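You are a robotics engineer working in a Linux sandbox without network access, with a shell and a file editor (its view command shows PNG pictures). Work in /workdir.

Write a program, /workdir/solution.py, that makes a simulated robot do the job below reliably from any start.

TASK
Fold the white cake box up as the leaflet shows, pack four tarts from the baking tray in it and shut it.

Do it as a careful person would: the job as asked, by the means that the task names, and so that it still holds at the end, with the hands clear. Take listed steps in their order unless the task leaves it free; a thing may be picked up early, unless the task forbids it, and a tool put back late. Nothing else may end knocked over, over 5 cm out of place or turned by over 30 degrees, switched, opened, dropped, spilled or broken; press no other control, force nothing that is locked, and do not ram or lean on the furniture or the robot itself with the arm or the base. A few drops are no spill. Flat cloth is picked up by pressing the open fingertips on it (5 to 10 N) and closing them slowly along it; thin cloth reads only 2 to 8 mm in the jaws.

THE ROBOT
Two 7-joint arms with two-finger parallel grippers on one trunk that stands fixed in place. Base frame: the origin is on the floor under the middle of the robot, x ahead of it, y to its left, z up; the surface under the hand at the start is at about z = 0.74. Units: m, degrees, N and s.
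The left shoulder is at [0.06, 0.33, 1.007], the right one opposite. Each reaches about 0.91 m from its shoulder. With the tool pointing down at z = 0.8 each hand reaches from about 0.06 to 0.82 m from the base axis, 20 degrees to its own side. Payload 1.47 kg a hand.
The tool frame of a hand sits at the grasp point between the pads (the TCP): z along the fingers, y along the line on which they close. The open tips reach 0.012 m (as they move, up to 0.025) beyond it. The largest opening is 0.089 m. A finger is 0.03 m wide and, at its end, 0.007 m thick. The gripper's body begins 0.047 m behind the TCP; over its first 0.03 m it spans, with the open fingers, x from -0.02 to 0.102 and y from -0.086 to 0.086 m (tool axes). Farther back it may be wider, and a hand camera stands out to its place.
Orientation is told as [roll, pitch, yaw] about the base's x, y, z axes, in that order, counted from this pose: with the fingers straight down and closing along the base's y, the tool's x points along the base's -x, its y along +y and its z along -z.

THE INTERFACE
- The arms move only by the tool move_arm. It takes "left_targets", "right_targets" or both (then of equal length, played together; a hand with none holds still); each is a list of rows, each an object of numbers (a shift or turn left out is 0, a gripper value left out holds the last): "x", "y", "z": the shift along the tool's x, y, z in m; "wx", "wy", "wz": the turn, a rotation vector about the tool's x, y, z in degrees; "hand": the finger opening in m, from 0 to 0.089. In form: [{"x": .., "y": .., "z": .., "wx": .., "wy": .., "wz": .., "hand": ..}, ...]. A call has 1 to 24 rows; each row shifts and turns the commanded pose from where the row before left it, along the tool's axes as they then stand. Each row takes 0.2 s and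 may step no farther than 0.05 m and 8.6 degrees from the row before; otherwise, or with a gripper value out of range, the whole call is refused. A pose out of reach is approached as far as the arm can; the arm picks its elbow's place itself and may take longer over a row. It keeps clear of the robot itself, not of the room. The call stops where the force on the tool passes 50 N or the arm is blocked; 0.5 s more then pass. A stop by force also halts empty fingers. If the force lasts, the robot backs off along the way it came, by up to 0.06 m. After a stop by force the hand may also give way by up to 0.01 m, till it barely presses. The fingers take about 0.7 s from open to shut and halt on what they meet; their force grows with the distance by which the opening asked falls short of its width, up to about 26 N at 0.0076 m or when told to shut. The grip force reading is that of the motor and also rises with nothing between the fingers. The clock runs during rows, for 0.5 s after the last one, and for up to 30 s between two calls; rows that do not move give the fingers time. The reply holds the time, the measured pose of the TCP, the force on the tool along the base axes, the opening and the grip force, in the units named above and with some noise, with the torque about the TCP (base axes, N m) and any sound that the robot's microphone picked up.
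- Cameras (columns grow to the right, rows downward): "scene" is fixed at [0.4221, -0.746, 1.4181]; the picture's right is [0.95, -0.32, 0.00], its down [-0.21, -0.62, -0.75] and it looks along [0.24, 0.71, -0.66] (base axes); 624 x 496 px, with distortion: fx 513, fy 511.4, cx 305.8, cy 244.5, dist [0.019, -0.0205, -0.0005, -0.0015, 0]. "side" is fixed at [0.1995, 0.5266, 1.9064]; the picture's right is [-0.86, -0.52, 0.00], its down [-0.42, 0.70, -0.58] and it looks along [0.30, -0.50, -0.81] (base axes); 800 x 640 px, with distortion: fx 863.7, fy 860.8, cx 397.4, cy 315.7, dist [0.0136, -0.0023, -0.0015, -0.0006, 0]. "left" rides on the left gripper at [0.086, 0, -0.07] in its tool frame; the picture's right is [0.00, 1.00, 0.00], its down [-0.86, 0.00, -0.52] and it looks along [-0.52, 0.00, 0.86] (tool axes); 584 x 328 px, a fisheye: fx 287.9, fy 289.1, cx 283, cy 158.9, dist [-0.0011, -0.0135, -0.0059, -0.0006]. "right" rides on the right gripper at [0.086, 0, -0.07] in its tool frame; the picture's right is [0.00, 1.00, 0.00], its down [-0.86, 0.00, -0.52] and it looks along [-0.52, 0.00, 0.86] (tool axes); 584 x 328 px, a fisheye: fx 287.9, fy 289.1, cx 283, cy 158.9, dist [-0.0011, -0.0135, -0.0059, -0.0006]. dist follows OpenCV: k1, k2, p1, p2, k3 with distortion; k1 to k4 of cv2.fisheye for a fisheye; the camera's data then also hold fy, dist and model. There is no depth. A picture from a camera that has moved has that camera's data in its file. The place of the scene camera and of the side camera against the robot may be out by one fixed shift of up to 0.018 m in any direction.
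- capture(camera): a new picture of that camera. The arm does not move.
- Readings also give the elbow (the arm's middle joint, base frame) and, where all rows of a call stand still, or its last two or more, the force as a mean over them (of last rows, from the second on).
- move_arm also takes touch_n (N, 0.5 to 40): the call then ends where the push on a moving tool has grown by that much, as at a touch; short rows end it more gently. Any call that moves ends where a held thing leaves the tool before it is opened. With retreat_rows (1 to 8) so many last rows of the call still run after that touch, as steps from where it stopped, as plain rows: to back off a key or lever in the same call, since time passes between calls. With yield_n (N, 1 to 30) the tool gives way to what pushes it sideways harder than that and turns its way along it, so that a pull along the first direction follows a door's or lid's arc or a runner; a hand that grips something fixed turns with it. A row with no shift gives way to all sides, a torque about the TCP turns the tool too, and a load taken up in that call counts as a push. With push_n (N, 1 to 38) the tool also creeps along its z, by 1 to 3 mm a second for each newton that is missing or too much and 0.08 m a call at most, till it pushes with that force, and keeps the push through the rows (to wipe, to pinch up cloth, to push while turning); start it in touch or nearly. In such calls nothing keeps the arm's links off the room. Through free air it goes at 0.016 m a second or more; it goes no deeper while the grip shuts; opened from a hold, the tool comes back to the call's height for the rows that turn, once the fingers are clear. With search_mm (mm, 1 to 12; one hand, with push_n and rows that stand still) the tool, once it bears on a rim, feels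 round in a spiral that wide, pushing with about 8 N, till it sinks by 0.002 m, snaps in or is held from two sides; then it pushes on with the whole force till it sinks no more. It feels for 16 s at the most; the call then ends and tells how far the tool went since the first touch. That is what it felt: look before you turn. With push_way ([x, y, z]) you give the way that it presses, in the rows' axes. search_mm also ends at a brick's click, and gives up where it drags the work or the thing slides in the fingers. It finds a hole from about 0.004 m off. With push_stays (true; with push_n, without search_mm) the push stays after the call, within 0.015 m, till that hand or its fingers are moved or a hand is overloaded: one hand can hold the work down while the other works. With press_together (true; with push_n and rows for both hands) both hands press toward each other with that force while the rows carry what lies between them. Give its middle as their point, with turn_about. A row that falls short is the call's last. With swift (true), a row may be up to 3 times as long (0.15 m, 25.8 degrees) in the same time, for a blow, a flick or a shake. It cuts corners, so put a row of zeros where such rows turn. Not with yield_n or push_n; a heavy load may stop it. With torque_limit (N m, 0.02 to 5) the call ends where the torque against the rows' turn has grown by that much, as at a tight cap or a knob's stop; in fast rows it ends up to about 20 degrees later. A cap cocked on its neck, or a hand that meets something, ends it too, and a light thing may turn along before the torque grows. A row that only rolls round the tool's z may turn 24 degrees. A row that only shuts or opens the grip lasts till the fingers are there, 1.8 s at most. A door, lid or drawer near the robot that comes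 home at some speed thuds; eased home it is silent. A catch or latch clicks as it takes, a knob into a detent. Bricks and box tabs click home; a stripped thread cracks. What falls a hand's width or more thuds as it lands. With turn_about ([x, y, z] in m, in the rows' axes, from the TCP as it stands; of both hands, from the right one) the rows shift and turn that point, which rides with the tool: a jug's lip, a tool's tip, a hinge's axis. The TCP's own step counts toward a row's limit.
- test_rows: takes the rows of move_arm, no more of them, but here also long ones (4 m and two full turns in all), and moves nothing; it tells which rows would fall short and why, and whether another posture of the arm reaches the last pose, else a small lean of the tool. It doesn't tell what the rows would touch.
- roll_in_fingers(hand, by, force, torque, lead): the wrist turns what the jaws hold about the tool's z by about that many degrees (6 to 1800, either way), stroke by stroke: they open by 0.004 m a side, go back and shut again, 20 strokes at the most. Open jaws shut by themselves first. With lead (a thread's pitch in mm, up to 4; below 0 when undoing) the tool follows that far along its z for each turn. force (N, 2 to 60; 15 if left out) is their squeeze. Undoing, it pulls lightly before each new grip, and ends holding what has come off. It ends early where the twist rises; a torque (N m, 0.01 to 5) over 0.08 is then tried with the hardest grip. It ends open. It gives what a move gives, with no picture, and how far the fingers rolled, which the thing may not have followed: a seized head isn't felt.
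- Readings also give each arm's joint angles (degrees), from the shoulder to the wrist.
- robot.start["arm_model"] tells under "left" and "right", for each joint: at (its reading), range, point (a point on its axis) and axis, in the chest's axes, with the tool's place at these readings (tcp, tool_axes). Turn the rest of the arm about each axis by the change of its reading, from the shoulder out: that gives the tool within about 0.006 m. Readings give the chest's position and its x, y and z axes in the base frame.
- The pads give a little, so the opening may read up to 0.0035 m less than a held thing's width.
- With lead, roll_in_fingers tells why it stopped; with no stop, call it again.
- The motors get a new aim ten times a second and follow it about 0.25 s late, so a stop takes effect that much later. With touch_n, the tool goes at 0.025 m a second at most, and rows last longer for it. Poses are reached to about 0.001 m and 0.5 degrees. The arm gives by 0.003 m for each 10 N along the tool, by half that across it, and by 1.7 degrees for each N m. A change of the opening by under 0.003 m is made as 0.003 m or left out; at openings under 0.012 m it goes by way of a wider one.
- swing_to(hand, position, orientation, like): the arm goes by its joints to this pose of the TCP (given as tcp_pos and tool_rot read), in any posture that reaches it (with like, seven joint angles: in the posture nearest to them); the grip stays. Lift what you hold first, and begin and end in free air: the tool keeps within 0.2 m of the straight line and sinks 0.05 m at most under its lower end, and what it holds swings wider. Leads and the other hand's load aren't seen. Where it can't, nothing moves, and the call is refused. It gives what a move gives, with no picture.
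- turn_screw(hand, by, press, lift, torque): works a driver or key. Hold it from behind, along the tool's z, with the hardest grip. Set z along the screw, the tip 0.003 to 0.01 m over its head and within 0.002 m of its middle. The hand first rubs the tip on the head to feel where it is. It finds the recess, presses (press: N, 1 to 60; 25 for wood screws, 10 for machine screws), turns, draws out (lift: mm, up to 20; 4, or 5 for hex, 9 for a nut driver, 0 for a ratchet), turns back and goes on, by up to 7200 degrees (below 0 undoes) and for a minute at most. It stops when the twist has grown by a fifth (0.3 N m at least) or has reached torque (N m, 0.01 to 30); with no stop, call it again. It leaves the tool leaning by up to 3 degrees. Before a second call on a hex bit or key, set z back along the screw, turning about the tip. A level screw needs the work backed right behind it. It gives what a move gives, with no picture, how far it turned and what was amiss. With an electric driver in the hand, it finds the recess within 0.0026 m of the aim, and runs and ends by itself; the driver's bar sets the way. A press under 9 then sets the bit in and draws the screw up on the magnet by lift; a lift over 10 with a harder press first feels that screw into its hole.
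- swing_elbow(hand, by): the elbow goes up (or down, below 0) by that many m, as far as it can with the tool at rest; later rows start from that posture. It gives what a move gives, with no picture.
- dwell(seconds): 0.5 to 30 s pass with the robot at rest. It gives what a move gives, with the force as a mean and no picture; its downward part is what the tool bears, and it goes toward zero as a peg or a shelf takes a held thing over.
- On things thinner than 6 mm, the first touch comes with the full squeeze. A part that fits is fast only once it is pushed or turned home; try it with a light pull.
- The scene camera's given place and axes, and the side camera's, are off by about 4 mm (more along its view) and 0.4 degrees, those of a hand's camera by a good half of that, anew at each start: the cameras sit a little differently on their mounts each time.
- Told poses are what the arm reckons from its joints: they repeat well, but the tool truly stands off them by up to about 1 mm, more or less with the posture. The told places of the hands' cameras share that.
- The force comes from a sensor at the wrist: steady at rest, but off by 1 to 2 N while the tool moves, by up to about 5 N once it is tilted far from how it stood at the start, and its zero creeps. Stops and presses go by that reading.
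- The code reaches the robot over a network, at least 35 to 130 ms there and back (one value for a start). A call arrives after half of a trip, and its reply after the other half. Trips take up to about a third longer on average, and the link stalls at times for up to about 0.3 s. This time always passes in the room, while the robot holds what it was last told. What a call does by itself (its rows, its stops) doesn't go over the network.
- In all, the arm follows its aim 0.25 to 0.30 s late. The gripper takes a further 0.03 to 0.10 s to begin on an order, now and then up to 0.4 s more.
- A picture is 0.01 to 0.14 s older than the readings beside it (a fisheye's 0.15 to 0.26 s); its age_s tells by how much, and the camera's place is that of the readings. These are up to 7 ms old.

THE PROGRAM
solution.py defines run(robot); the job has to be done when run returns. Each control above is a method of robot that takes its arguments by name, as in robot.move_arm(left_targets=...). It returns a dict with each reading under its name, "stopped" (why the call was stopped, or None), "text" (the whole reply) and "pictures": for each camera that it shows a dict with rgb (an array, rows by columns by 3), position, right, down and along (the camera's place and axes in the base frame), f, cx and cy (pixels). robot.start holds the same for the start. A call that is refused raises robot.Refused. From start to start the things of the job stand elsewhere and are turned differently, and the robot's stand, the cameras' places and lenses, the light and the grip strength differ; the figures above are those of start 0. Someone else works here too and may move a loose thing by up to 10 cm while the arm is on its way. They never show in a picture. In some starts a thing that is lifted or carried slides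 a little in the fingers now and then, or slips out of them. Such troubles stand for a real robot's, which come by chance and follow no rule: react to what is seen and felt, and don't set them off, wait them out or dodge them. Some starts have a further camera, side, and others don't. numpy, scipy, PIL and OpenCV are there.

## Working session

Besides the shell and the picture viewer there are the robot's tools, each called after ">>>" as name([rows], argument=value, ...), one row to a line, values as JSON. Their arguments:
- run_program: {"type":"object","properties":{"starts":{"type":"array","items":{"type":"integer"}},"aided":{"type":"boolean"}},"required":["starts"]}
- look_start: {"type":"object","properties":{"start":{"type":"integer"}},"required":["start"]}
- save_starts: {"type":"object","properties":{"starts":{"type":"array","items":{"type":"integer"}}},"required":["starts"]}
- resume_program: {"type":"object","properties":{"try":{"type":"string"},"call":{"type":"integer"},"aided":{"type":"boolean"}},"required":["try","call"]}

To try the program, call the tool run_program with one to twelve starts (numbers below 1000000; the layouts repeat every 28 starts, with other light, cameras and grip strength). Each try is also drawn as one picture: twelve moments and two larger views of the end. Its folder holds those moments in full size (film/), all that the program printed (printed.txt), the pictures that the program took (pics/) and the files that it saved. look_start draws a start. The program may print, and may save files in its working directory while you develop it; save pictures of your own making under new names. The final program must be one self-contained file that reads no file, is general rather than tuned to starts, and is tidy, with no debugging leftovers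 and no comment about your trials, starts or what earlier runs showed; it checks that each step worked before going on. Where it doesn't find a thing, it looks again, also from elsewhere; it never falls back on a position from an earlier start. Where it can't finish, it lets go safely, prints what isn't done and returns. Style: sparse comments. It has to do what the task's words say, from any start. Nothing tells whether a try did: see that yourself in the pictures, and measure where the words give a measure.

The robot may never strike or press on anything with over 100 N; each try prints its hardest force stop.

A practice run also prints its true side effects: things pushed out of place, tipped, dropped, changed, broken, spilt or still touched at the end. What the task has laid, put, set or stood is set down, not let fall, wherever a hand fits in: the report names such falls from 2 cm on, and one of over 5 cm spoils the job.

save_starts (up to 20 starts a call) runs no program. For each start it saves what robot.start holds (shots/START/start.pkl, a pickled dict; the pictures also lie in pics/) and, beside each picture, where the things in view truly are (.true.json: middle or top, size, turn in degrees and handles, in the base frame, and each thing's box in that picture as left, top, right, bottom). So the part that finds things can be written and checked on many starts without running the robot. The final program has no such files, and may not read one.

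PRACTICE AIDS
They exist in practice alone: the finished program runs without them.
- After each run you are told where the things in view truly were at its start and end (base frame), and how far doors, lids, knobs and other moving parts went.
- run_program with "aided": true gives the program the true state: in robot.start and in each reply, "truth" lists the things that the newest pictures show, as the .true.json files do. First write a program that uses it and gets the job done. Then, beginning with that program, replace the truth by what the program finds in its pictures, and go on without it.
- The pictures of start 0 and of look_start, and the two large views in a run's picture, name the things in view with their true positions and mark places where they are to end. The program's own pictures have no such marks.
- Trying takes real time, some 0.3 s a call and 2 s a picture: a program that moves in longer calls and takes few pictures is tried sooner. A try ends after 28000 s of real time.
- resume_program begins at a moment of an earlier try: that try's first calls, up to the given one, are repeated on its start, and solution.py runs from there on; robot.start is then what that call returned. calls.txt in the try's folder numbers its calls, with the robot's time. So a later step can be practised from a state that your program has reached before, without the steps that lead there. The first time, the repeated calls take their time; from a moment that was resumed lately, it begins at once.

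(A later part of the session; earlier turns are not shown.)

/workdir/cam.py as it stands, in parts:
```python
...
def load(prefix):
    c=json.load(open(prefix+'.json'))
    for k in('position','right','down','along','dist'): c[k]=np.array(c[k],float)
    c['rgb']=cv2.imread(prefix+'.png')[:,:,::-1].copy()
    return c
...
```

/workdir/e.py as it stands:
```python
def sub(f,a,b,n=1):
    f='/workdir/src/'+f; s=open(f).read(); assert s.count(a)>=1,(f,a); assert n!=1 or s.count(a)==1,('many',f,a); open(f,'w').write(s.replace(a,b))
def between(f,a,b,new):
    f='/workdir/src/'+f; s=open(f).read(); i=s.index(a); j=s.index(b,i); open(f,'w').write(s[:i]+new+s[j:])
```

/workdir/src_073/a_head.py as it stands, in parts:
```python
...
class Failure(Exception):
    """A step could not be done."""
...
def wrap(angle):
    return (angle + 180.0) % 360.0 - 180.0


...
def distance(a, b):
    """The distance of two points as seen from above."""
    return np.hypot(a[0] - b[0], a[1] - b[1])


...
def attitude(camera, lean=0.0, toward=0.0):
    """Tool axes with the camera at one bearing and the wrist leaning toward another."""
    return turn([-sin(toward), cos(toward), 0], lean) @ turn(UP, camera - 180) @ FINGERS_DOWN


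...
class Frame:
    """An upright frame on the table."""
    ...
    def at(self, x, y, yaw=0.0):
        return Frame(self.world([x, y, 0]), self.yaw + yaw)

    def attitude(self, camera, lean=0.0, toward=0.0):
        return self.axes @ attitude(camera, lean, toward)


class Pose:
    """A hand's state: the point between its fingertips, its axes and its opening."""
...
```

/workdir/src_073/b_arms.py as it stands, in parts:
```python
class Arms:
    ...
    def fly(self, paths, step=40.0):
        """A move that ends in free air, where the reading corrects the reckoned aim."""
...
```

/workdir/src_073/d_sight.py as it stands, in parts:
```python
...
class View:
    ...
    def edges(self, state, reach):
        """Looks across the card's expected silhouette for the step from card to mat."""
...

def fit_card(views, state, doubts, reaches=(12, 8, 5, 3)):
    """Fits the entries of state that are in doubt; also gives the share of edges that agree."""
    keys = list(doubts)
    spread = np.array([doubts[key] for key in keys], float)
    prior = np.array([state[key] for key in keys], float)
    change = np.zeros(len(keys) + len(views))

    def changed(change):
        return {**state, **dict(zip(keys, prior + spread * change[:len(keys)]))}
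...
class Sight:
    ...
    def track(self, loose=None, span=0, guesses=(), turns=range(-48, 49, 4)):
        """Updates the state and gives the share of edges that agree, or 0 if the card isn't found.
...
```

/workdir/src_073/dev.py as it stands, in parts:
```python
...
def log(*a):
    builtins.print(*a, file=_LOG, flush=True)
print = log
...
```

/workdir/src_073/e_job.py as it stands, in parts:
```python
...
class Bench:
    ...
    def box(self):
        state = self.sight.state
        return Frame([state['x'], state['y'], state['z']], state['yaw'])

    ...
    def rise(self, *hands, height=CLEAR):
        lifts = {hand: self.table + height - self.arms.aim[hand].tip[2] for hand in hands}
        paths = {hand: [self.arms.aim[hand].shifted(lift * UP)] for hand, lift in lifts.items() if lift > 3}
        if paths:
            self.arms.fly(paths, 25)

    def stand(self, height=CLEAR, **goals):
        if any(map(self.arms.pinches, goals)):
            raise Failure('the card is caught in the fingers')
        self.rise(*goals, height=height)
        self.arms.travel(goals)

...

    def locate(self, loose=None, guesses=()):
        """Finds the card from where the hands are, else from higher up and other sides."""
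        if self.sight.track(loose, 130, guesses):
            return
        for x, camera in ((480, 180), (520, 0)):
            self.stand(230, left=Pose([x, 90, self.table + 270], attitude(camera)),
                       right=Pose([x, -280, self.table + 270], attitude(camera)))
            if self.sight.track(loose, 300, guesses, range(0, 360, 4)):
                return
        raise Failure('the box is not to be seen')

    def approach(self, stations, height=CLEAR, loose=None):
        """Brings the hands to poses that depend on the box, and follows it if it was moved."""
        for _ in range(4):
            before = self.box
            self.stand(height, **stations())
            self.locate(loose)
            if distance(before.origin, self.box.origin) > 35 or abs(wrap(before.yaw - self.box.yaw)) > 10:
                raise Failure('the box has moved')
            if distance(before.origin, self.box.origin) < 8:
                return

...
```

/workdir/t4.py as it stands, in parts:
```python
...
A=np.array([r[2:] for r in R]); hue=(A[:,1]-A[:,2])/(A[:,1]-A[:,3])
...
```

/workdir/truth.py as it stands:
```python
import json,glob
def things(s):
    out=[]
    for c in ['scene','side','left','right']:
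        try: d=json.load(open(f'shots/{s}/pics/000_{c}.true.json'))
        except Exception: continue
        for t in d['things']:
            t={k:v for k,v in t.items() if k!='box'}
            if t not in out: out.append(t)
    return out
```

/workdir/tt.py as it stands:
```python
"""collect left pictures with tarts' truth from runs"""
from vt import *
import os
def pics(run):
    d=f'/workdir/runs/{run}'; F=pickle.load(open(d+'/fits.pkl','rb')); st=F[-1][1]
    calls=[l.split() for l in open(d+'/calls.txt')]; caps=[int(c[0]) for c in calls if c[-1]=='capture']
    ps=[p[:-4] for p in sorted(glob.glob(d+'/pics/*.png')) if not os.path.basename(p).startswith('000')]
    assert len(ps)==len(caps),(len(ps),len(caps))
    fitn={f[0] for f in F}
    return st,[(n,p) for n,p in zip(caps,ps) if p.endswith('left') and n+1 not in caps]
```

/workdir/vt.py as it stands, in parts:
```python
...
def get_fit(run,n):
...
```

```bash
cd /workdir && ./L | head -50 | cut -c1-230; echo ...; ./L | sed -n '/pack four/,$p' | cut -c1-200 | head -90
```

```text
#### 075_start5023 10:58:00 calls 451
== 1 1s find the blank
8   fit q0.78 (665,-177,190) err(-2.2,-2.0,0.1,-0.4)
== 12 19s lay the blank ready
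17   fit q0.83 (667,-177,190) err(0.1,-2.0,0.1,-0.3)
19 touch L(191,-448,260)F(-0,0,-0) R(-1,48,7)F(-0,0,1) box(0,-2,-0)  744.2
22 slid R(208,14,6)F(-3,1,9) box(173,-29,-0)  [-184.   -4.    0.] 0
26   fit q0.98 (491,-179,189) err(-1.0,-0.1,0.4,0.7)
29   fit q0.92 (491,-179,190) err(-0.9,0.1,0.4,0.5)
32 touch L(2,-144,7)F(1,0,-0) R(-1,294,7)F(-0,0,0) box(-1,0,0)  744.2
34 slid L(-26,-139,6)F(4,1,8) R(52,290,6)F(-4,-0,8) box(-1,2,-9)  [-9. -2.  0.] -9
38   fit q0.90 (492,-181,181) err(-0.2,0.2,0.4,0.1)
44   fit q0.98 (492,-181,181) err(0.2,-0.1,0.4,0.1)
== 44 73s fold up the first side
47   fit q0.93 (492,-182,181) err(-0.3,-0.6,0.4,-0.1)
51 hold L(-46,0,7)F(-2,1,29) R(102,21,78)F(0,0,-0) box(-0,-1,-0) 
53   fit q0.90 (492,-182,181) err(0.2,-0.6,0.4,0.2)
55 table R(91,22,4)F(-0,1,1)w80.1 box(0,-1,0) 
56 edge R(83,23,2)F(13,-1,5)w83.2 box(0,-1,0) 
60 lift R(64,24,37)F(10,3,5)w82.7 box(-2,0,1) rs=53 
65   fit q0.97 (495,-182,182) err(0.7,-0.2,0.4,0.4) rs~22/23
68 over R(64,22,22)F(5,1,7) box(1,-0,0) rbe=-7 rfe=-7 rs=138 
73   fit q0.95 (487,-177,182) err(1.0,-0.7,0.4,-0.3) rs~71/74
== 73 115s fold up the second side
76   fit q0.97 (486,-176,182) err(-0.2,-0.2,0.4,-0.1)
80 hold L(44,1,8)F(3,-1,31) R(-103,23,77)F(-0,0,0) box(-0,-0,-0) rbe=-0 rfe=-0 rs=74 
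82   fit q0.98 (486,-177,182) err(0.2,-1.0,0.4,-0.2) rs~74/74
84 table R(-91,22,3)F(1,-0,1)w80.1 box(0,-1,-0) 
85 edge R(-82,23,6)F(-13,0,-1)w82.4 box(0,0,-0) ls=6 
88 lift R(-66,23,34)F(-10,1,5)w82.7 box(1,-0,-0) ls=50 
93   fit q0.97 (485,-178,182) err(0.5,-0.7,0.4,0.0) ls~23/21
96 over R(-66,22,22)F(-2,0,7) box(0,-1,0) ls=134 
102   fit q0.85 (481,-171,182) err(-2.3,-0.3,0.4,0.1) rs~79/74 ls~70/72
== 102 157s fold in the front ears
105   fit q0.96 (483,-172,182) err(0.1,-1.0,0.4,0.1) rs~73/74 ls~75/72
108 hold L(118,-122,78)F(0,-0,-0) R(2,49,8)F(-0,-2,14) box(0,-1,0) ls=72 
110 ear L(53,-65,7)F(-0,-0,-0) box(0,0,0) rfe=146 rs=70 
113 ear L(-54,-66,7)F(1,0,-1) box(0,0,0) lfe=145 ls=66 rfe=74 rs=67 
118   fit q0.99 (481,-172,182) err(-0.5,-0.2,0.4,0.4) rs~69/67 rfe~57/74 ls~66/66 lfe~84/74
== 118 185s fold in the back ears
121   fit q0.95 (482,-172,182) err(0.1,0.3,0.4,0.1) rfe~75/74 lfe~75/74
124 hold L(-0,-49,7)F(2,-1,15) R(117,121,78)F(-0,1,-0) box(0,0,0) lfe=74 
126 ear R(65,45,7)F(0,1,0) box(0,0,0) rbe=171 rs=70 
129 ear R(-65,45,7)F(1,1,-0) box(0,0,0) lbe=171 ls=68 rbe=89 
134   fit q0.97 (482,-171,182) err(-0.0,-0.1,0.4,0.1) rbe~90/89 lbe~92/89
== 134 216s fold up the front wall
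138   fit q0.94 (480,-171,182) err(-2.0,-0.4,0.4,0.4) ls~70/68 lbe~89/89
140 grip L(68,-404,259)F(0,-0,-0) R(86,-45,16)F(1,1,2)w2.9 box(-0,-0,0) lbe=88 rs=73 
141 tipped R(86,-67,42)F(0,1,2)w3.1 box(0,-23,-1,42) bw=-2 fw=40 wt=2 
147   fit q0.96 (480,-173,181) err(-1.3,-0.2,0.4,-0.2) fw~17/16 rs~73/73
...
== 289 489s pack four tarts
293   fit q0.94 (457,-105,180) err(0.1,0.1,0.4,0.1) lf~50/52 rlw~91
294 packed L(19,5,134)F(-0,-0,-0)w65.5 R(-58,215,230)F(0,1,-0) box(0,0,0)  []
299 close L(-173,-223,49)F(-0,0,-0)w65.5 box(0,0,0)  [array([0.3, 2.2, 0. ])]
301 down L(-173,-226,13)F(-0,0,-0)w65.5 box(0,0,0)  [-173. -226.    0.]
   ! 302 stopped in row 5 (left hand): the held thing left the tool
303 shut box(0,0,0)  47.3 2.2
304 took box(0,0,0)  47.3 2.5
306 holds L(34,-156,66)F(-0,0,-0)w47.3 box(0,0,0)  2.49 2.6
308   fit q0.61 (450,-104,180) err(-7.5,0.8,0.4,0.1) bw~23
310 set L(-172,-226,13)F(-0,0,0)w47.3 box(0,0,0) 
315   fit q0.96 (457,-105,180) err(-0.1,-0.1,0.4,0.1)
316 packed L(18,5,135)F(-0,-0,-1)w66.0 box(-0,-0,0)  []
321 close L(-171,-222,50)F(0,-0,-0)w66.0 box(-0,-0,0)  [array([0.9, 4.7, 0. ])]
323 down L(-173,-226,13)F(0,-0,-1)w66.0 box(-0,-0,0)  [-172. -226.    0.]
   ! 324 stopped in row 5 (left hand): the held thing left the tool
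325 shut box(-0,-0,0)  47.3 2.0
326 took box(-0,-0,0)  47.3 1.7
328 holds L(33,-157,66)F(-0,0,-1)w47.3 box(-0,-0,0)  2.56 2.2
330   fit q0.65 (450,-104,180) err(-7.4,0.9,0.4,0.4)
332 set L(34,36,12)F(0,-0,-1)w47.3 box(-7,1,0) 
337   fit q0.97 (457,-105,180) err(0.3,0.2,0.4,0.2)
338 packed L(26,5,135)F(0,-0,-0)w64.5 box(0,0,0)  [[42.0, 36.0]]
343 close L(-190,-312,51)F(0,-0,-0)w67.1 box(0,0,0)  [array([1.1, 2.2, 0. ])]
345 down L(-192,-314,14)F(0,-0,-0)w67.1 box(0,0,0)  [-192. -315.    0.]
346 shut box(0,0,0)  45.5 3.7
347 took box(0,0,0)  45.5 3.8
349 holds L(-33,-156,67)F(0,-0,-1)w45.5 box(0,0,0)  2.77 3.9
351   fit q0.89 (457,-105,180) err(0.0,0.0,0.4,-0.1)
353 set L(-34,35,13)F(0,0,-0)w45.5 box(0,0,-0) 
358   fit q0.95 (457,-105,180) err(-0.3,-0.2,0.4,0.1)
359 packed L(17,6,135)F(1,-0,-0)w66.8 box(-0,-0,0)  [[-33.0, 36.0], [42.0, 35.0]]
368 close L(-261,-205,50)F(0,-0,-0)w66.8 box(-0,-0,0)  [array([ 1.5, -0.5,  0. ])]
370 down L(-262,-205,13)F(0,0,-0)w66.8 box(-0,-0,0)  [-263. -205.    0.]
   ! 371 stopped in row 5 (left hand): the held thing left the tool
   ! 372 stopped in row 1 (left hand): the held thing left the tool
372 shut box(-0,-0,0)  48.1 5.9
373 took box(-0,-0,0)  47.3 2.9
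376 holds L(33,-157,65)F(0,0,-1)w47.3 box(-0,-0,0)  2.41 2.6
378   fit q0.83 (457,-105,180) err(-0.4,0.3,0.4,-0.2)
380 set L(33,-32,12)F(0,0,0)w47.3 box(-0,0,-0) 
385   fit q0.95 (457,-105,180) err(-0.4,-0.1,0.4,0.1)
386 packed L(17,4,135)F(1,-0,-0)w64.0 box(-0,-0,0)  [[-33.0, 36.0], [35.0, -31.0], [42.0, 35.0]]
391 close L(-281,-293,50)F(0,-0,-0)w67.1 box(-0,-0,0)  [array([0.7, 1.4, 0. ])]
393 down L(-281,-294,13)F(0,-0,-0)w67.1 box(-0,-0,0)  [-281. -294.    0.]
394 shut box(-0,-0,0)  46.3 3.5
395 took box(-0,-0,0)  46.3 2.7
398 holds L(-34,-155,66)F(0,-0,-1)w46.3 box(-0,-0,0)  2.65 3.0
400   fit q0.88 (457,-105,180) err(0.1,-0.1,0.4,-0.1)
402 set L(-35,-30,13)F(0,-0,-0)w46.3 box(0,-0,-0) 
407   fit q0.94 (457,-105,180) err(-0.2,-0.2,0.4,0.1)
408 packed L(16,7,135)F(0,-0,-0)w66.0 box(-0,-0,0)  [[-33.0, 36.0], [-35.0, -29.0], [35.0, -31.0], [42.0, 36.0]]
== 408 662s shut the lid
411   fit q0.81 (456,-104,180) err(-0.8,0.8,0.4,0.4)
414 hold L(-2,-81,46)F(5,-3,11) R(-0,318,50)F(-0,1,-0) box(-1,2,0) 
416 lid R(-0,41,111)F(-1,2,0) box(-1,2,0) bw=91 l=40 
419 lid L(-0,-154,175)F(1,0,-2) R(-0,40,74)F(-1,1,2) box(-1,1,0) l=59 
421   fit q0.74 (456,-105,179) err(-0.6,-0.2,0.4,0.6) bw~94/91 l~55/59
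423 take L(-0,-57,102)F(0,-0,1)w46.8 box(-1,-0,1) l=65 
426 flap L(-0,-58,95)F(-0,-2,0)w43.9 R(-0,103,28)F(0,3,-0) box(-1,-0,1) l=68 lf=62 
427 flap L(-1,-56,91)F(0,-2,0)w41.6 box(-1,-0,1) lf=80 
428 flap L(-1,-55,86)F(-1,-5,0)w37.2 box(-1,-1,1) l=70 lf=96 
429 flap L(-1,-54,81)F(0,-5,0)w34.8 R(-1,102,28)F(-0,7,0) box(-1,-1,1) l=73 lf=109 
430 flap L(-1,-57,68)F(0,-4,-0)w34.8 box(-1,-2,1) l=77 lf=112 
431 flap L(-1,-59,55)F(1,-4,2)w34.3 box(-1,-2,1) l=83 
437 press L(-1,-64,46)F(4,-2,11)w37.7 R(0,135,61)F(-0,1,-0) box(-1,-5,1) bw=87 l=93 lf=87 
445   fit q0.93 (456,-102,180) err(-0.9,-1.7,0.4,0.4) bw~88/87 l~89/93 lf~52/86
448   fit q0.88 (457,-100,180) err(-0.1,0.3,0.4,0.4) l~92/93 lf~87/86
450   fit q0.88 (457,-99,180) err(0.1,0.5,0.4,0.3)
451 checked L(1,-108,240)F(0,0,-0) R(1,82,240)F(-0,1,0) box(0,1,0) 
DONE 740s
```

```bash
cd /workdir && cat O; cat t4.py | head -70; cat vt.py | head -60
```

```text
#!/usr/bin/env python3
"""O run n1 n2...: overlay of the fits logged at these calls"""
import sys; sys.path.insert(0,'/workdir')
from vt import *
ims=[]
for n in sys.argv[2:]:
    views,st,slack=get_fit(sys.argv[1],int(n))
    ims+=[overlay(v,st,1.3) for v in views]
montage(ims)
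from tt import *
from multiprocessing import Pool
cv2.setNumThreads(1)
def cands(view,state,height=23.):
    place, axes = view.camera(state); level = state['z'] + height
    grid = table_grid(place + axes[:, 2] * (level - place[2]) / axes[2, 2], 330, 1.0)
    pixels = view.project(state, grid)
    field = slopes(lookup(warmth_of(view.rgb), pixels), 1.2)
    field /= np.linalg.norm(field, axis=2, keepdims=True) + np.float32(0.03)
    inside = np.hypot(*np.mgrid[-32:33, -32:33]) < TART / 2
    rim = slopes(inside, 1.0)
    score = cv2.matchTemplate(field, rim, cv2.TM_CCORR) / np.linalg.norm(rim, axis=2).sum()
    while score.max() > 0.36:
        s=score.max(); column, row = cv2.minMaxLoc(score)[3]
        cv2.circle(score, (column, row), 30, 0, -1)
        c = np.nanmedian(lookup(view.rgb, pixels[row:row + 65, column:column + 65])[inside],axis=0)+20
        if c[0]>1.45*c[2] and c[0]>1.12*c[1]: 
            C=lookup(view.rgb, pixels[row:row + 65, column:column + 65])[np.hypot(*np.mgrid[-32:33, -32:33])<19]+20
            pale=np.mean((C[:,2]>1.4*c[2])&(C[:,0]>0.95*c[0]))
            yield s,c,[pale,0]
def one(run):
    try: st,P=pics(run)
    except Exception as e: return []
    out=[]
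    for n,p in P:
        for s,c,x in cands(View('left',load(p)),st): out.append((run,n,s,*c,*x[:2]))
    return out
runs=[d.split('/')[-1] for d in sorted(glob.glob('runs/04[01]*')+glob.glob('runs/05[235]*'))]
R=sum(Pool(4).map(one,runs),[]); pickle.dump(R,open('v/cands.pkl','wb'))
A=np.array([r[2:] for r in R]); hue=(A[:,1]-A[:,2])/(A[:,1]-A[:,3])

print(np.histogram2d(A[:,0],A[:,4],[np.arange(.36,.85,.04),np.arange(0,.5,.03)])[0].astype(int))
m=A[:,0]>0.48
print(np.histogram2d(hue[m],A[m,4],[np.arange(.18,.6,.04),np.arange(0,.5,.03)])[0].astype(int))
for r,h in zip(R,hue):
    if r[2]>0.52 and r[6]<0.08 and h>0.38: print(r[:2],np.round(r[2:7],2),round(h,2))
import glob,json,time,sys,pickle
for f in sorted(glob.glob('/workdir/src/[a-d]_*.py')): exec(open(f).read())
from cam import load
from truth import things
def overlay(view,state,scale=2,reach=3):
    im=cv2.resize(np.ascontiguousarray(view.lens['rgb'][:,:,::-1]),None,fx=scale,fy=scale,interpolation=cv2.INTER_CUBIC)
    h=cv2.resize(view.hidden,None,fx=scale,fy=scale)>0; im[h]=im[h]//2+np.array([60,0,60],np.uint8)
    P=view.project(state,card_shape(state)[0]); T=lambda p:((p+0.5)*scale-0.5)
    for o in np.split(P,PANEL_ENDS[:-1]): cv2.polylines(im,[np.round(T(o)*16).astype(np.int32)],True,(0,0,255),1,cv2.LINE_AA,4)
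    e=view.edges(state,reach)
    if e:
        for p,f in zip(e.pixels,e.found): cv2.circle(im,tuple(np.round(T(p)).astype(int).tolist()),2,(0,200,0) if f else (0,255,255),-1)
    return im
def montage(ims,n=2):
    while len(ims)%n: ims=ims+[ims[0]*0]
    cv2.imwrite('/workdir/v/m.png',np.vstack([np.hstack(ims[i:i+n]) for i in range(0,len(ims),n)]))

def flat_state(): return Sight(None).state
def note_fit(*a): pass
_J={}
def get_fit(run,n):
    d=glob.glob(f'/workdir/runs/{run}*')[0]
    _,st,vs,slack=[f for f in pickle.load(open(d+'/fits.pkl','rb')) if f[0]==n][0]
    if d not in _J: _J[d]={f[:-5]:np.array(json.load(open(f))['position']) for f in sorted(glob.glob(d+'/pics/*.json')) if 'true' not in f}
    views=[]
    for hand,pos,hid in vs:
        c=[p for p,q in _J[d].items() if p.endswith(hand) and np.abs(q-pos).max()<1e-4]
        p=min(c,key=lambda p:abs(int(p.split('/')[-1].split('_')[0])-n))
        v=View(hand,load(p)); v.name=p; v.hidden|=np.unpackbits(hid).reshape(v.size); v.warmth[v.hidden>0]=np.nan; views.append(v)
    return views,st,slack
```

```bash
cd /workdir && ./O 075 308 351 378
```

```text
(no output)
```

View /workdir/v/m.png

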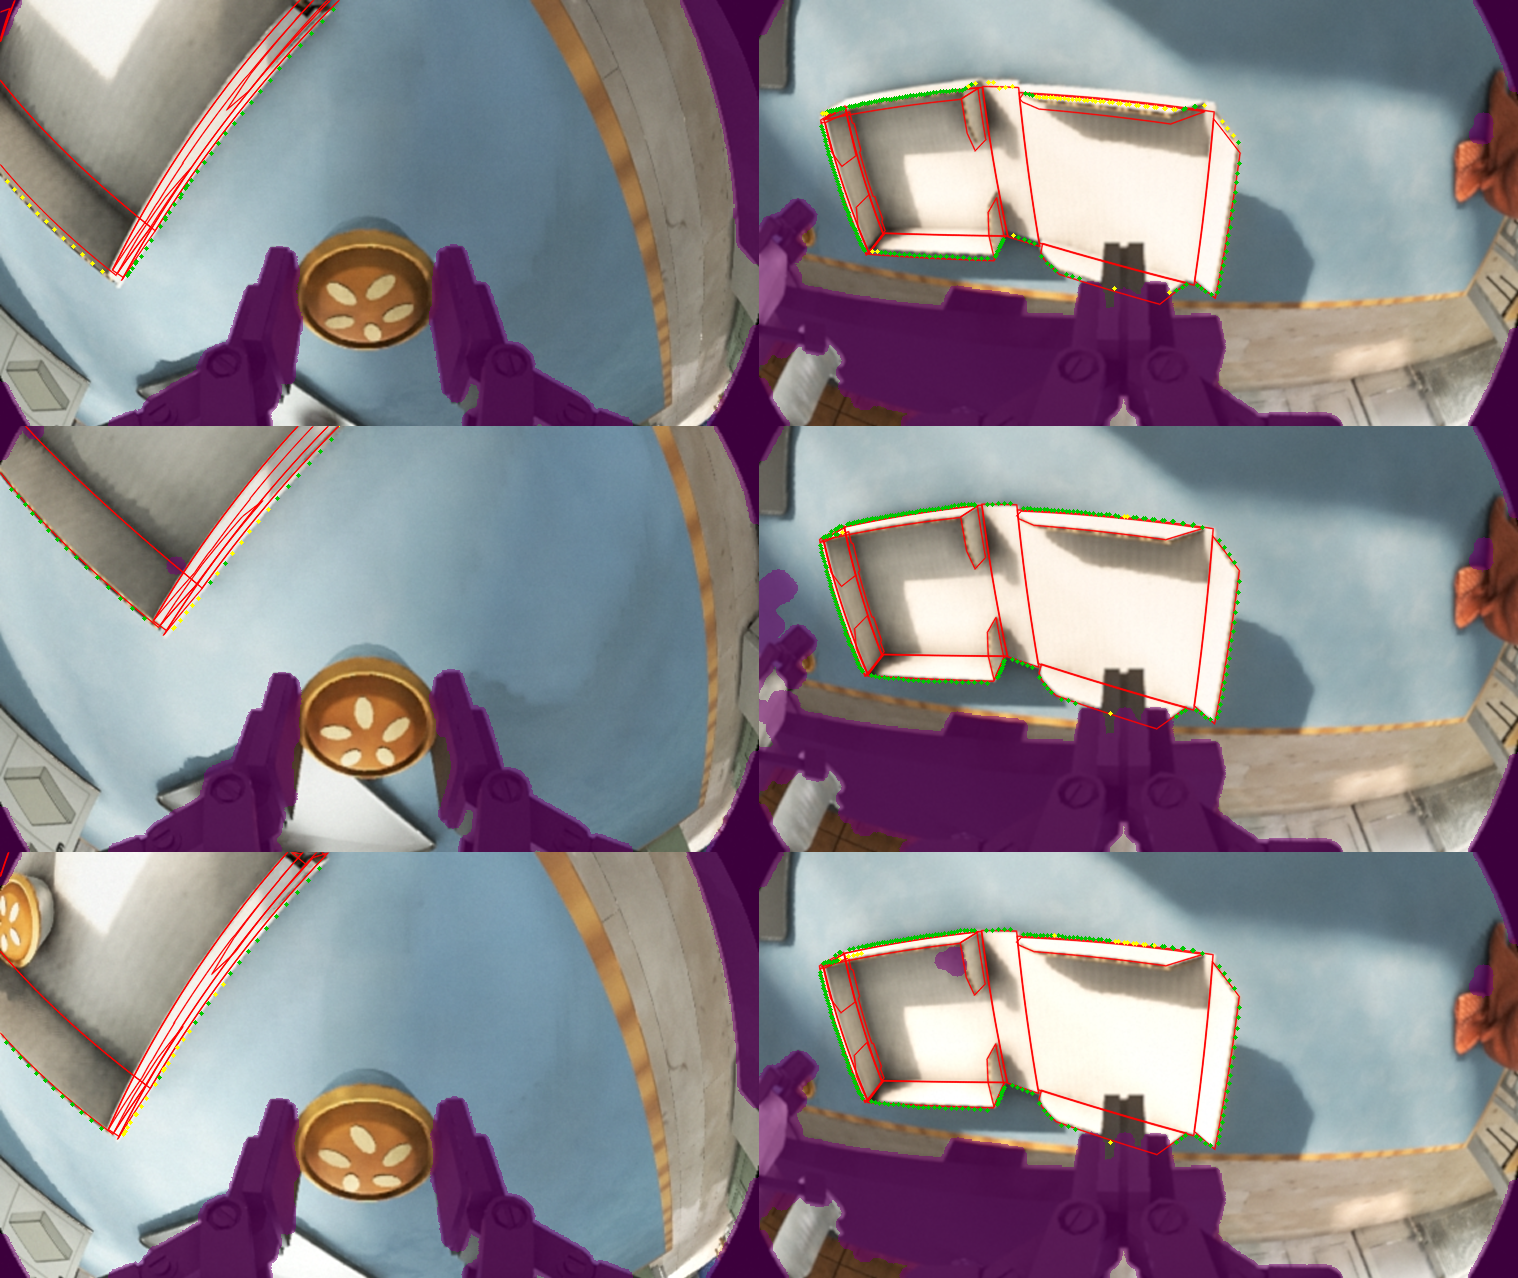

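```bash
cd /workdir && ./mk final && cmp solution.py final_073.py && echo restored; nproc; sed -n '/def track/,$p' src/d_sight.py; ls runs/*/fits.pkl | wc -l; ls runs/*/fits.pkl | tail -70 | tr '\n' ' '; cat truth.py cam.py; ls runs/075_start5023/pics | head
```

```text
restored
2
    def track(self, loose=None, span=0, guesses=(), turns=range(-48, 49, 4)):
        """Updates the state and gives the share of edges that agree, or 0 if the card isn't found.

        loose gives ranges for folds, span how far to search if need be, guesses other folds to try.
        """
        views, loose = self.views(), loose or {}
        starts = [{**self.state, **self.expected, **guess} for guess in ({}, *guesses)]
        fits = [self._refine(views, start, loose) for start in starts]
        if span and max(agreement for _, agreement in fits) < 0.8:
            fits += [self._refine(views, search_card(views, start, span, turns), loose) for start in starts]
        state, agreement = max(fits, key=lambda fit: fit[1])
        note_fit(self, views, state, agreement)
        if agreement < self.AGREEMENT:
            return 0.0
        self.state = state
        self.expected.update({name: state[name] for name in loose})
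        return agreement

    def calibrate(self, views):
        """Finds how the cameras sit on the hands from several views of the resting card."""
        doubts = {'x': 10, 'y': 10, 'z': 0.3, 'yaw': 3, **self.MOUNTS}
        state, agreement = fit_card(views, self.state, doubts, (12, 8, 5, 3, 3))
        if agreement > 0.85:
            self.state = state
        note_fit(self, views, state, agreement)
        return agreement > 0.85

    def _refine(self, views, start, loose):
        def support(guess):
            seen = [view.edges(guess, 3) for view in views]
            return sum(2 * edges.found.sum() - len(edges.found) for edges in seen if edges)

        state, doubts = start, {'x': 10, 'y': 10, 'yaw': 3, **self.slack}
        for _ in range(2 if loose else 0):
            for name, (least, most) in loose.items():
                angles = sorted(range(least, most + 1, 3), key=lambda a: abs(a - start[name]))
                state = max(({**state, name: angle} for angle in angles), key=support)
            state, _ = fit_card(views, state, doubts, (12, 6))
        return fit_card(views, state, doubts)
111
runs/052_start54/fits.pkl runs/052_start55/fits.pkl runs/052_start67/fits.pkl runs/052_start95/fits.pkl runs/053_start1045/fits.pkl runs/053_start1073/fits.pkl runs/053_start30/fits.pkl runs/053_start33/fits.pkl runs/053_start40/fits.pkl runs/053_start49/fits.pkl runs/053_start54/fits.pkl runs/053_start55/fits.pkl runs/054_start1045/fits.pkl runs/055_start1073/fits.pkl runs/055_start12/fits.pkl runs/055_start13/fits.pkl runs/055_start28/fits.pkl runs/055_start33/fits.pkl runs/055_start40/fits.pkl runs/055_start49/fits.pkl runs/055_start50/fits.pkl runs/055_start55/fits.pkl runs/055_start6/fits.pkl runs/055_start7/fits.pkl runs/055_start8/fits.pkl runs/056_start40/fits.pkl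 runs/057_start2014/fits.pkl runs/057_start2015/fits.pkl runs/057_start2016/fits.pkl runs/057_start2017/fits.pkl runs/057_start2018/fits.pkl runs/057_start2019/fits.pkl runs/057_start2020/fits.pkl runs/057_start2021/fits.pkl runs/057_start2022/fits.pkl runs/057_start2023/fits.pkl runs/057_start2024/fits.pkl runs/057_start33/fits.pkl runs/058_start2018/fits.pkl runs/060_start3013/fits.pkl runs/060_start3014/fits.pkl runs/060_start3015/fits.pkl runs/060_start3016/fits.pkl runs/060_start3017/fits.pkl runs/060_start3018/fits.pkl runs/060_start3019/fits.pkl runs/060_start3020/fits.pkl runs/060_start3021/fits.pkl runs/060_start3022/fits.pkl runs/060_start3023/fits.pkl runs/060_start39/fits.pkl runs/061_start3016/fits.pkl runs/064_start4030/fits.pkl runs/064_start4031/fits.pkl runs/064_start4032/fits.pkl runs/070_start4030/fits.pkl runs/071_start1000/fits.pkl runs/071_start1001/fits.pkl runs/071_start1003/fits.pkl runs/071_start1005/fits.pkl runs/071_start1006/fits.pkl runs/071_start1007/fits.pkl runs/071_start1008/fits.pkl runs/072_start1001/fits.pkl runs/072_start1002/fits.pkl runs/072_start1004/fits.pkl runs/072_start1007/fits.pkl runs/072_start1024/fits.pkl runs/072_start1026/fits.pkl runs/075_start5023/fits.pkl import json,glob
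def things(s):
    out=[]
    for c in ['scene','side','left','right']:
        try: d=json.load(open(f'shots/{s}/pics/000_{c}.true.json'))
        except Exception: continue
        for t in d['things']:
            t={k:v for k,v in t.items() if k!='box'}
            if t not in out: out.append(t)
    return out
import numpy as np, cv2, json
def load(prefix):
    c=json.load(open(prefix+'.json'))
    for k in('position','right','down','along','dist'): c[k]=np.array(c[k],float)
    c['rgb']=cv2.imread(prefix+'.png')[:,:,::-1].copy()
    return c
def project(c,P):
    P=np.asarray(P,float)-c['position']
    x,y,z=P@c['right'],P@c['down'],P@c['along']
    k=c['dist']
    if c['model']=='fisheye':
        r=np.hypot(x,y)+1e-12; t=np.arctan2(r,z); t2=t*t
        d=t*(1+t2*(k[0]+t2*(k[1]+t2*(k[2]+t2*k[3]))))
        d=np.where(t>1.35,10,d)
        u,v=x/r*d,y/r*d
    else:
        a,b=x/z,y/z; r2=a*a+b*b; g=1+r2*(k[0]+r2*(k[1]+r2*k[4]))
        u=a*g+2*k[2]*a*b+k[3]*(r2+2*a*a); v=b*g+k[2]*(r2+2*b*b)+2*k[3]*a*b
    return np.stack([c['cx']+c['f']*u,c['cy']+c['fy']*v],-1)
def plane(c,o,ex,ey,xr,yr,res):
    X,Y=np.meshgrid(np.arange(*xr,res),np.arange(*yr,res))
    P=np.array(o)+X[...,None]*np.array(ex)+Y[...,None]*np.array(ey)
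    uv=project(c,P).astype(np.float32)
    return cv2.remap(c['rgb'],uv[...,0],uv[...,1],cv2.INTER_CUBIC)
def grid(im,xr,yr,res,step=0.02):
    im=np.ascontiguousarray(im)
    for x in np.arange(np.ceil(xr[0]/step)*step,xr[1],step):
        i=int(round((x-xr[0])/res))
        cv2.putText(im,'%d'%round(x*1000),(i-10,12),0,0.35,(255,0,0))
        for y in np.arange(np.ceil(yr[0]/step)*step,yr[1],step):
            j=int(round((y-yr[0])/res))
            cv2.drawMarker(im,(i,j),(255,0,0),0,5,1)
            cv2.putText(im,'%d'%round(y*1000),(0,j+4),0,0.35,(255,0,0))
    return im
000_left.json
000_left.png
000_right.json
000_right.png
000_scene.json
000_scene.png
000_side.json
000_side.png
009_left.json
009_left.png
```

```bash
cd /workdir && cat > t5.py <<'EOF'
from vt import *
from multiprocessing import Pool
cv2.setNumThreads(1)
def one(run):
    d='runs/'+run; F=pickle.load(open(d+'/fits.pkl','rb')); E={}
    for l in open(d+'/log.txt'):
        m=re.match(r'(\d+)\s+fit q([\d.]+).*err\((.*?)\)',l)
        if m: E[int(m[1])]=(float(m[2]),[float(x) for x in m[3].split(',')])
    out=[]
    for (n0,s0,_,_),(n,s,vs,slack) in zip(F,F[1:]):
        if n not in E or len(vs)!=2 or E[n][0]>0.9: continue
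        views,st,slack=get_fit(run,n)
        e=E[n][1]; T=Frame([s['x'],s['y'],0],s['yaw']).at(e[0],e[1],e[3])
        start=dict(st)
        if np.hypot(s0['x']-s['x'],s0['y']-s['y'])<14 and abs(wrap(s0['yaw']-s['yaw']))<4: start.update({k:s0[k] for k in('x','y','yaw')})
        doubts={'x':10,'y':10,'yaw':3,**slack}; row=[]
        for reaches in((12,8,5,3),(4,3,3)):
            r,q=fit_card(views,start,doubts,reaches)
            row+=[q,distance((r['x'],r['y']),T.origin)]
        out.append((run,n,E[n][0],np.hypot(*e[:2]),*row))
    return out
runs=[d.split('/')[-2] for d in sorted(glob.glob('runs/06[04]*/fits.pkl')+glob.glob('runs/07[25]*/fits.pkl')+glob.glob('runs/05[57]*/fits.pkl'))]
R=sum(Pool(2).map(one,runs),[]); A=np.array([r[2:] for r in R]); print(len(A))
best=np.where(A[:,4]>A[:,2],A[:,5],A[:,3])
for n,v in(('logged',A[:,1]),('wide',A[:,3]),('narrow',A[:,5]),('best',best)): print(n,np.round(np.percentile(v,[50,90,97,99,100]),1))
for r,b in zip(R,best):
    if max(r[3],r[5],b)>3: print(r[:2],np.round(r[2:],2))
EOF
time python3 t5.py
```

```text
321
logged [1.1 2.1 2.6 3.6 7.5]
wide [1.1 2.1 2.5 3.6 7.2]
narrow [1.  2.1 2.7 3.3 4.9]
best [1.1 2.1 2.5 3.  3.8]
('055_start28', 24) [0.8  3.61 0.56 3.51 0.58 3.49]
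('055_start55', 24) [0.86 3.61 0.62 3.01 0.62 3.14]
('057_start2015', 213) [0.86 3.56 0.86 3.69 0.89 3.22]
('057_start2015', 221) [0.89 3.5  0.89 3.6  0.9  3.05]
('057_start2024', 287) [0.89 3.72 0.88 3.79 0.86 3.26]
('060_start3023', 24) [0.87 3.41 0.63 2.79 0.63 2.96]
('075_start5023', 308) [0.61 7.54 0.92 0.48 0.96 0.44]
('075_start5023', 330) [0.65 7.45 0.91 0.29 0.97 0.4 ]
('075_start5023', 378) [0.83 0.5  0.54 7.15 0.87 0.62]
real	0m38.104s
user	1m3.144s
sys	0m0.685s
```

```bash
cd /workdir && ./M @074_start5023 009 010 019 020 026 027 && for n in 019_left 020_right 026_left 027_right 051_left 052_right; do python3 -c "
import json;d=json.load(open('runs/074_start5023/pics/$n.json'));print('$n',d['position'],d['along'])"; done
```

```text
019_left [0.4853, 0.2321, 1.0991] [-0.5163, -0.0024, -0.8564]
020_right [0.6758, -0.3333, 0.8967] [-0.0019, 0.7221, -0.6918]
026_left [0.395, 0.0891, 1.11] [0.5145, 0.0016, -0.8575]
027_right [0.3931, -0.2786, 1.1095] [0.5198, 0.0008, -0.8543]
051_left [0.3961, 0.0895, 1.111] [0.5135, 0.0042, -0.858]
052_right [0.3924, -0.279, 1.1093] [0.5206, 0.0008, -0.8539]
```

View /workdir/v/m.png

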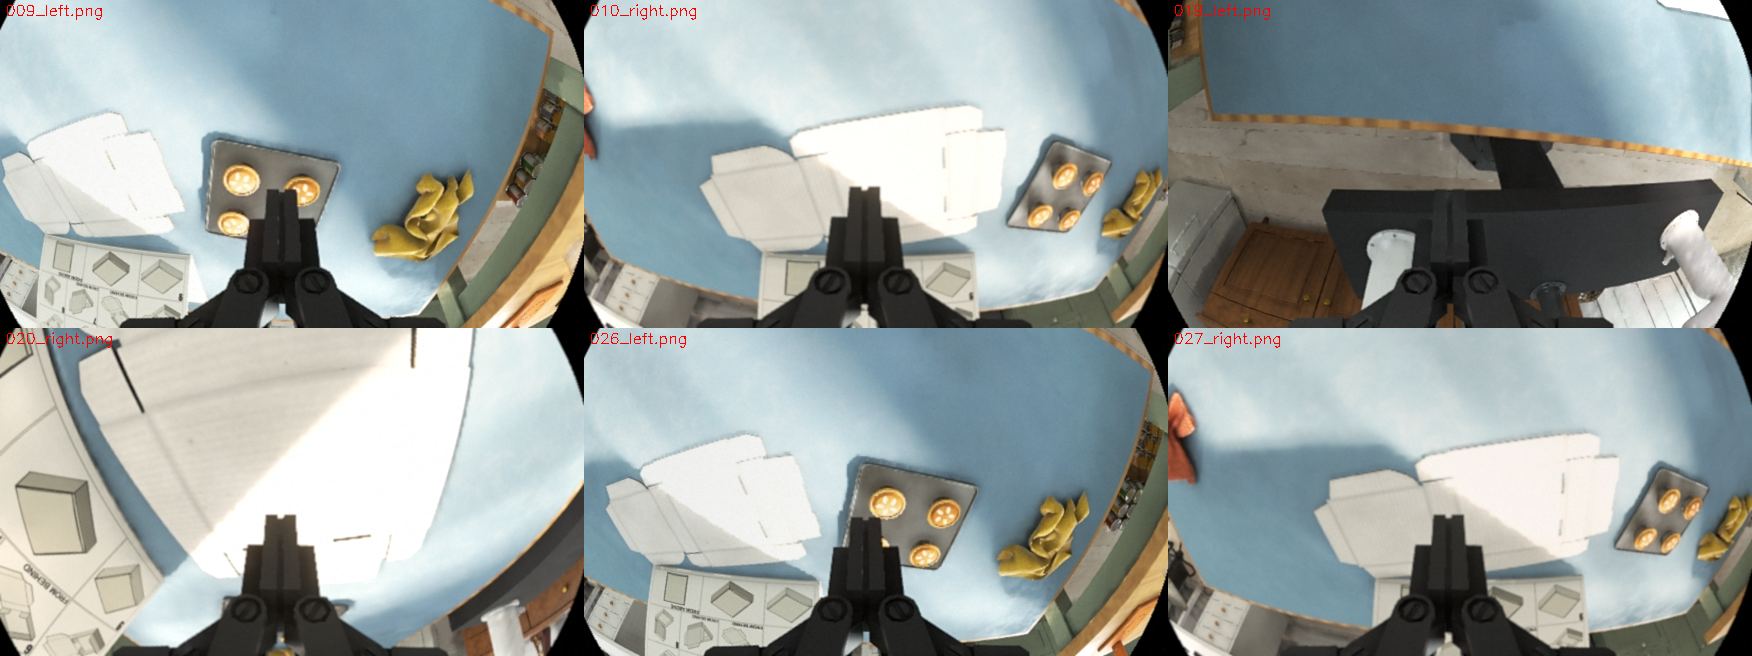

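```bash
cd /workdir && python3 - <<'EOF'
from e import *
sub('d_sight.py',"""        return fit_card(views, state, doubts)""","""        # A wide search may be lured away from a good guess by the card's brown cut edges.
        fits = [fit_card(views, state, doubts, reaches) for reaches in ((12, 8, 5, 3), (4, 3, 3))]
        return max(fits, key=lambda fit: fit[1])""")
sub('d_sight.py',"def fit_card(views, state, doubts, reaches=(12, 8, 5, 3)):","def fit_card(views, state, doubts, reaches):")
between('e_job.py',"    def locate(","    def approach(",'''    def locate(self, loose=None, guesses=()):
        """Finds the card, if need be from higher up and other sides; if it hasn't moved, the hands come back."""
        if self.sight.track(loose, 130, guesses):
            return
        before, low = self.box, dict(self.arms.aim)
        self.rise(*HANDS, height=230)
        high = dict(self.arms.aim)
        for x, camera in ((480, 180), (520, 0)):
            self.stand(left=Pose([x, 90, self.table + 270], attitude(camera)),
                       right=Pose([x, -280, self.table + 270], attitude(camera)))
            if self.sight.track(loose, 300, guesses, range(0, 360, 4)):
                break
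        else:
            raise Failure('the box is not to be seen')
        if distance(before.origin, self.box.origin) < 10 and abs(wrap(before.yaw - self.box.yaw)) <= 10:
            self.stand(**high)
            self.arms.fly({hand: [low[hand]] for hand in HANDS}, 25)

''')
EOF
grep -n "locate(" src/*.py; ls shots | wc -l; cat > t6.py <<'EOF'
import glob,cv2,numpy as np,sys
R=[]
for d in glob.glob('shots/*')+glob.glob('runs/07[34]_*')+glob.glob('runs/06[23]_*')+glob.glob('runs/059_*'):
    r=[]
    for c in('left','right'):
        im=cv2.imread(f'{d}/pics/000_{c}.png')
        if im is None: break
        im=im[:170,60:-60].astype(float); w=np.log((im[...,2]+20)/(im[...,0]+20))
        r.append([np.mean((im[...,0]>240)&(w<-0.03)),np.mean(im.min(2)>248),np.percentile(w,15),np.median(im.max(2))])
    else: R.append((d,*np.mean(r,0)))
for k,s in((1,-1),(2,-1),(3,-1),(4,1)):
    print(k)
    for r in sorted(R,key=lambda r:s*r[k])[:8]: print('  ',r[0],np.round(r[1:],2))
print(len(R))
EOF
python3 t6.py; cat tt.py
```

```text
src/e_job.py:74:    def locate(self, loose=None, guesses=()):
src/e_job.py:97:            self.locate(loose)
src/e_job.py:156:            self.locate()
src/e_job.py:198:        self.locate()
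src/e_job.py:215:        self.locate()
src/f_fold.py:12:        self.locate(dict.fromkeys(names, (0, most)))
src/f_fold.py:221:        self.locate({'front': (0, 92)}, [DROPPED_FRONT, {'inner': 57}, LOCKED_FRONT])
src/f_fold.py:354:        self.locate({'back': (0, 60)})
src/g_pack.py:200:            self.locate(loose)
188
1
   runs/062_start4018 [ 4.100e-01  3.000e-02 -3.600e-01  2.315e+02]
   shots/1085 [ 3.800e-01  6.000e-02 -3.300e-01  2.205e+02]
   runs/074_start5014 [ 3.600e-01  3.000e-02 -4.200e-01  2.265e+02]
   shots/1067 [ 2.400e-01  1.200e-01 -2.700e-01  2.325e+02]
   shots/1079 [ 2.200e-01  1.000e-02 -2.000e-01  2.255e+02]
   runs/059_start3001 [ 2.00e-01  1.00e-02 -2.70e-01  2.16e+02]
   shots/1068 [ 1.800e-01  0.000e+00 -4.000e-01  2.175e+02]
   shots/1038 [ 1.60e-01  0.00e+00 -4.10e-01  2.21e+02]
2
   runs/063_start4024 [ 0.00e+00  2.10e-01 -2.80e-01  2.22e+02]
   shots/6 [ 1.40e-01  1.90e-01 -3.30e-01  2.23e+02]
   shots/1047 [ 3.00e-02  1.80e-01 -3.80e-01  2.01e+02]
   runs/073_start5002 [ 0.000e+00  1.600e-01 -3.300e-01  2.135e+02]
   shots/1062 [ 3.000e-02  1.600e-01 -3.600e-01  2.175e+02]
   shots/1050 [ 0.000e+00  1.400e-01 -2.700e-01  2.135e+02]
   shots/1057 [ 0.00e+00  1.30e-01 -2.70e-01  2.14e+02]
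   shots/1067 [ 2.400e-01  1.200e-01 -2.700e-01  2.325e+02]
3
   shots/1096 [ 0.0e+00  0.0e+00 -1.4e-01  1.6e+02]
   runs/063_start4026 [ 0.000e+00  0.000e+00 -1.600e-01  1.885e+02]
   shots/18 [ 0.00e+00  0.00e+00 -1.60e-01  1.92e+02]
   runs/073_start5010 [ 0.00e+00  0.00e+00 -1.80e-01  1.82e+02]
   shots/37 [  0.     0.    -0.18 168.  ]
   shots/1054 [  0.     0.    -0.18 156.5 ]
   shots/26 [ 0.00e+00  2.00e-02 -1.90e-01  1.96e+02]
   runs/062_start4009 [ 0.00e+00  0.00e+00 -1.90e-01  1.91e+02]
4
   shots/9 [  0.    0.   -0.2 145.5]
   shots/1101 [  0.     0.    -0.25 146.  ]
   runs/062_start4019 [  0.     0.    -0.24 151.5 ]
   runs/073_start5009 [  0.     0.    -0.27 155.5 ]
   shots/1111 [  0.     0.    -0.39 156.5 ]
   shots/1054 [  0.     0.    -0.18 156.5 ]
   shots/1081 [  0.     0.    -0.27 156.5 ]
   shots/1040 [  0.     0.    -0.38 157.  ]
248
"""collect left pictures with tarts' truth from runs"""
from vt import *
import os
def pics(run):
    d=f'/workdir/runs/{run}'; F=pickle.load(open(d+'/fits.pkl','rb')); st=F[-1][1]
    calls=[l.split() for l in open(d+'/calls.txt')]; caps=[int(c[0]) for c in calls if c[-1]=='capture']
    ps=[p[:-4] for p in sorted(glob.glob(d+'/pics/*.png')) if not os.path.basename(p).startswith('000')]
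    assert len(ps)==len(caps),(len(ps),len(caps))
    fitn={f[0] for f in F}
    return st,[(n,p) for n,p in zip(caps,ps) if p.endswith('left') and n+1 not in caps]
```

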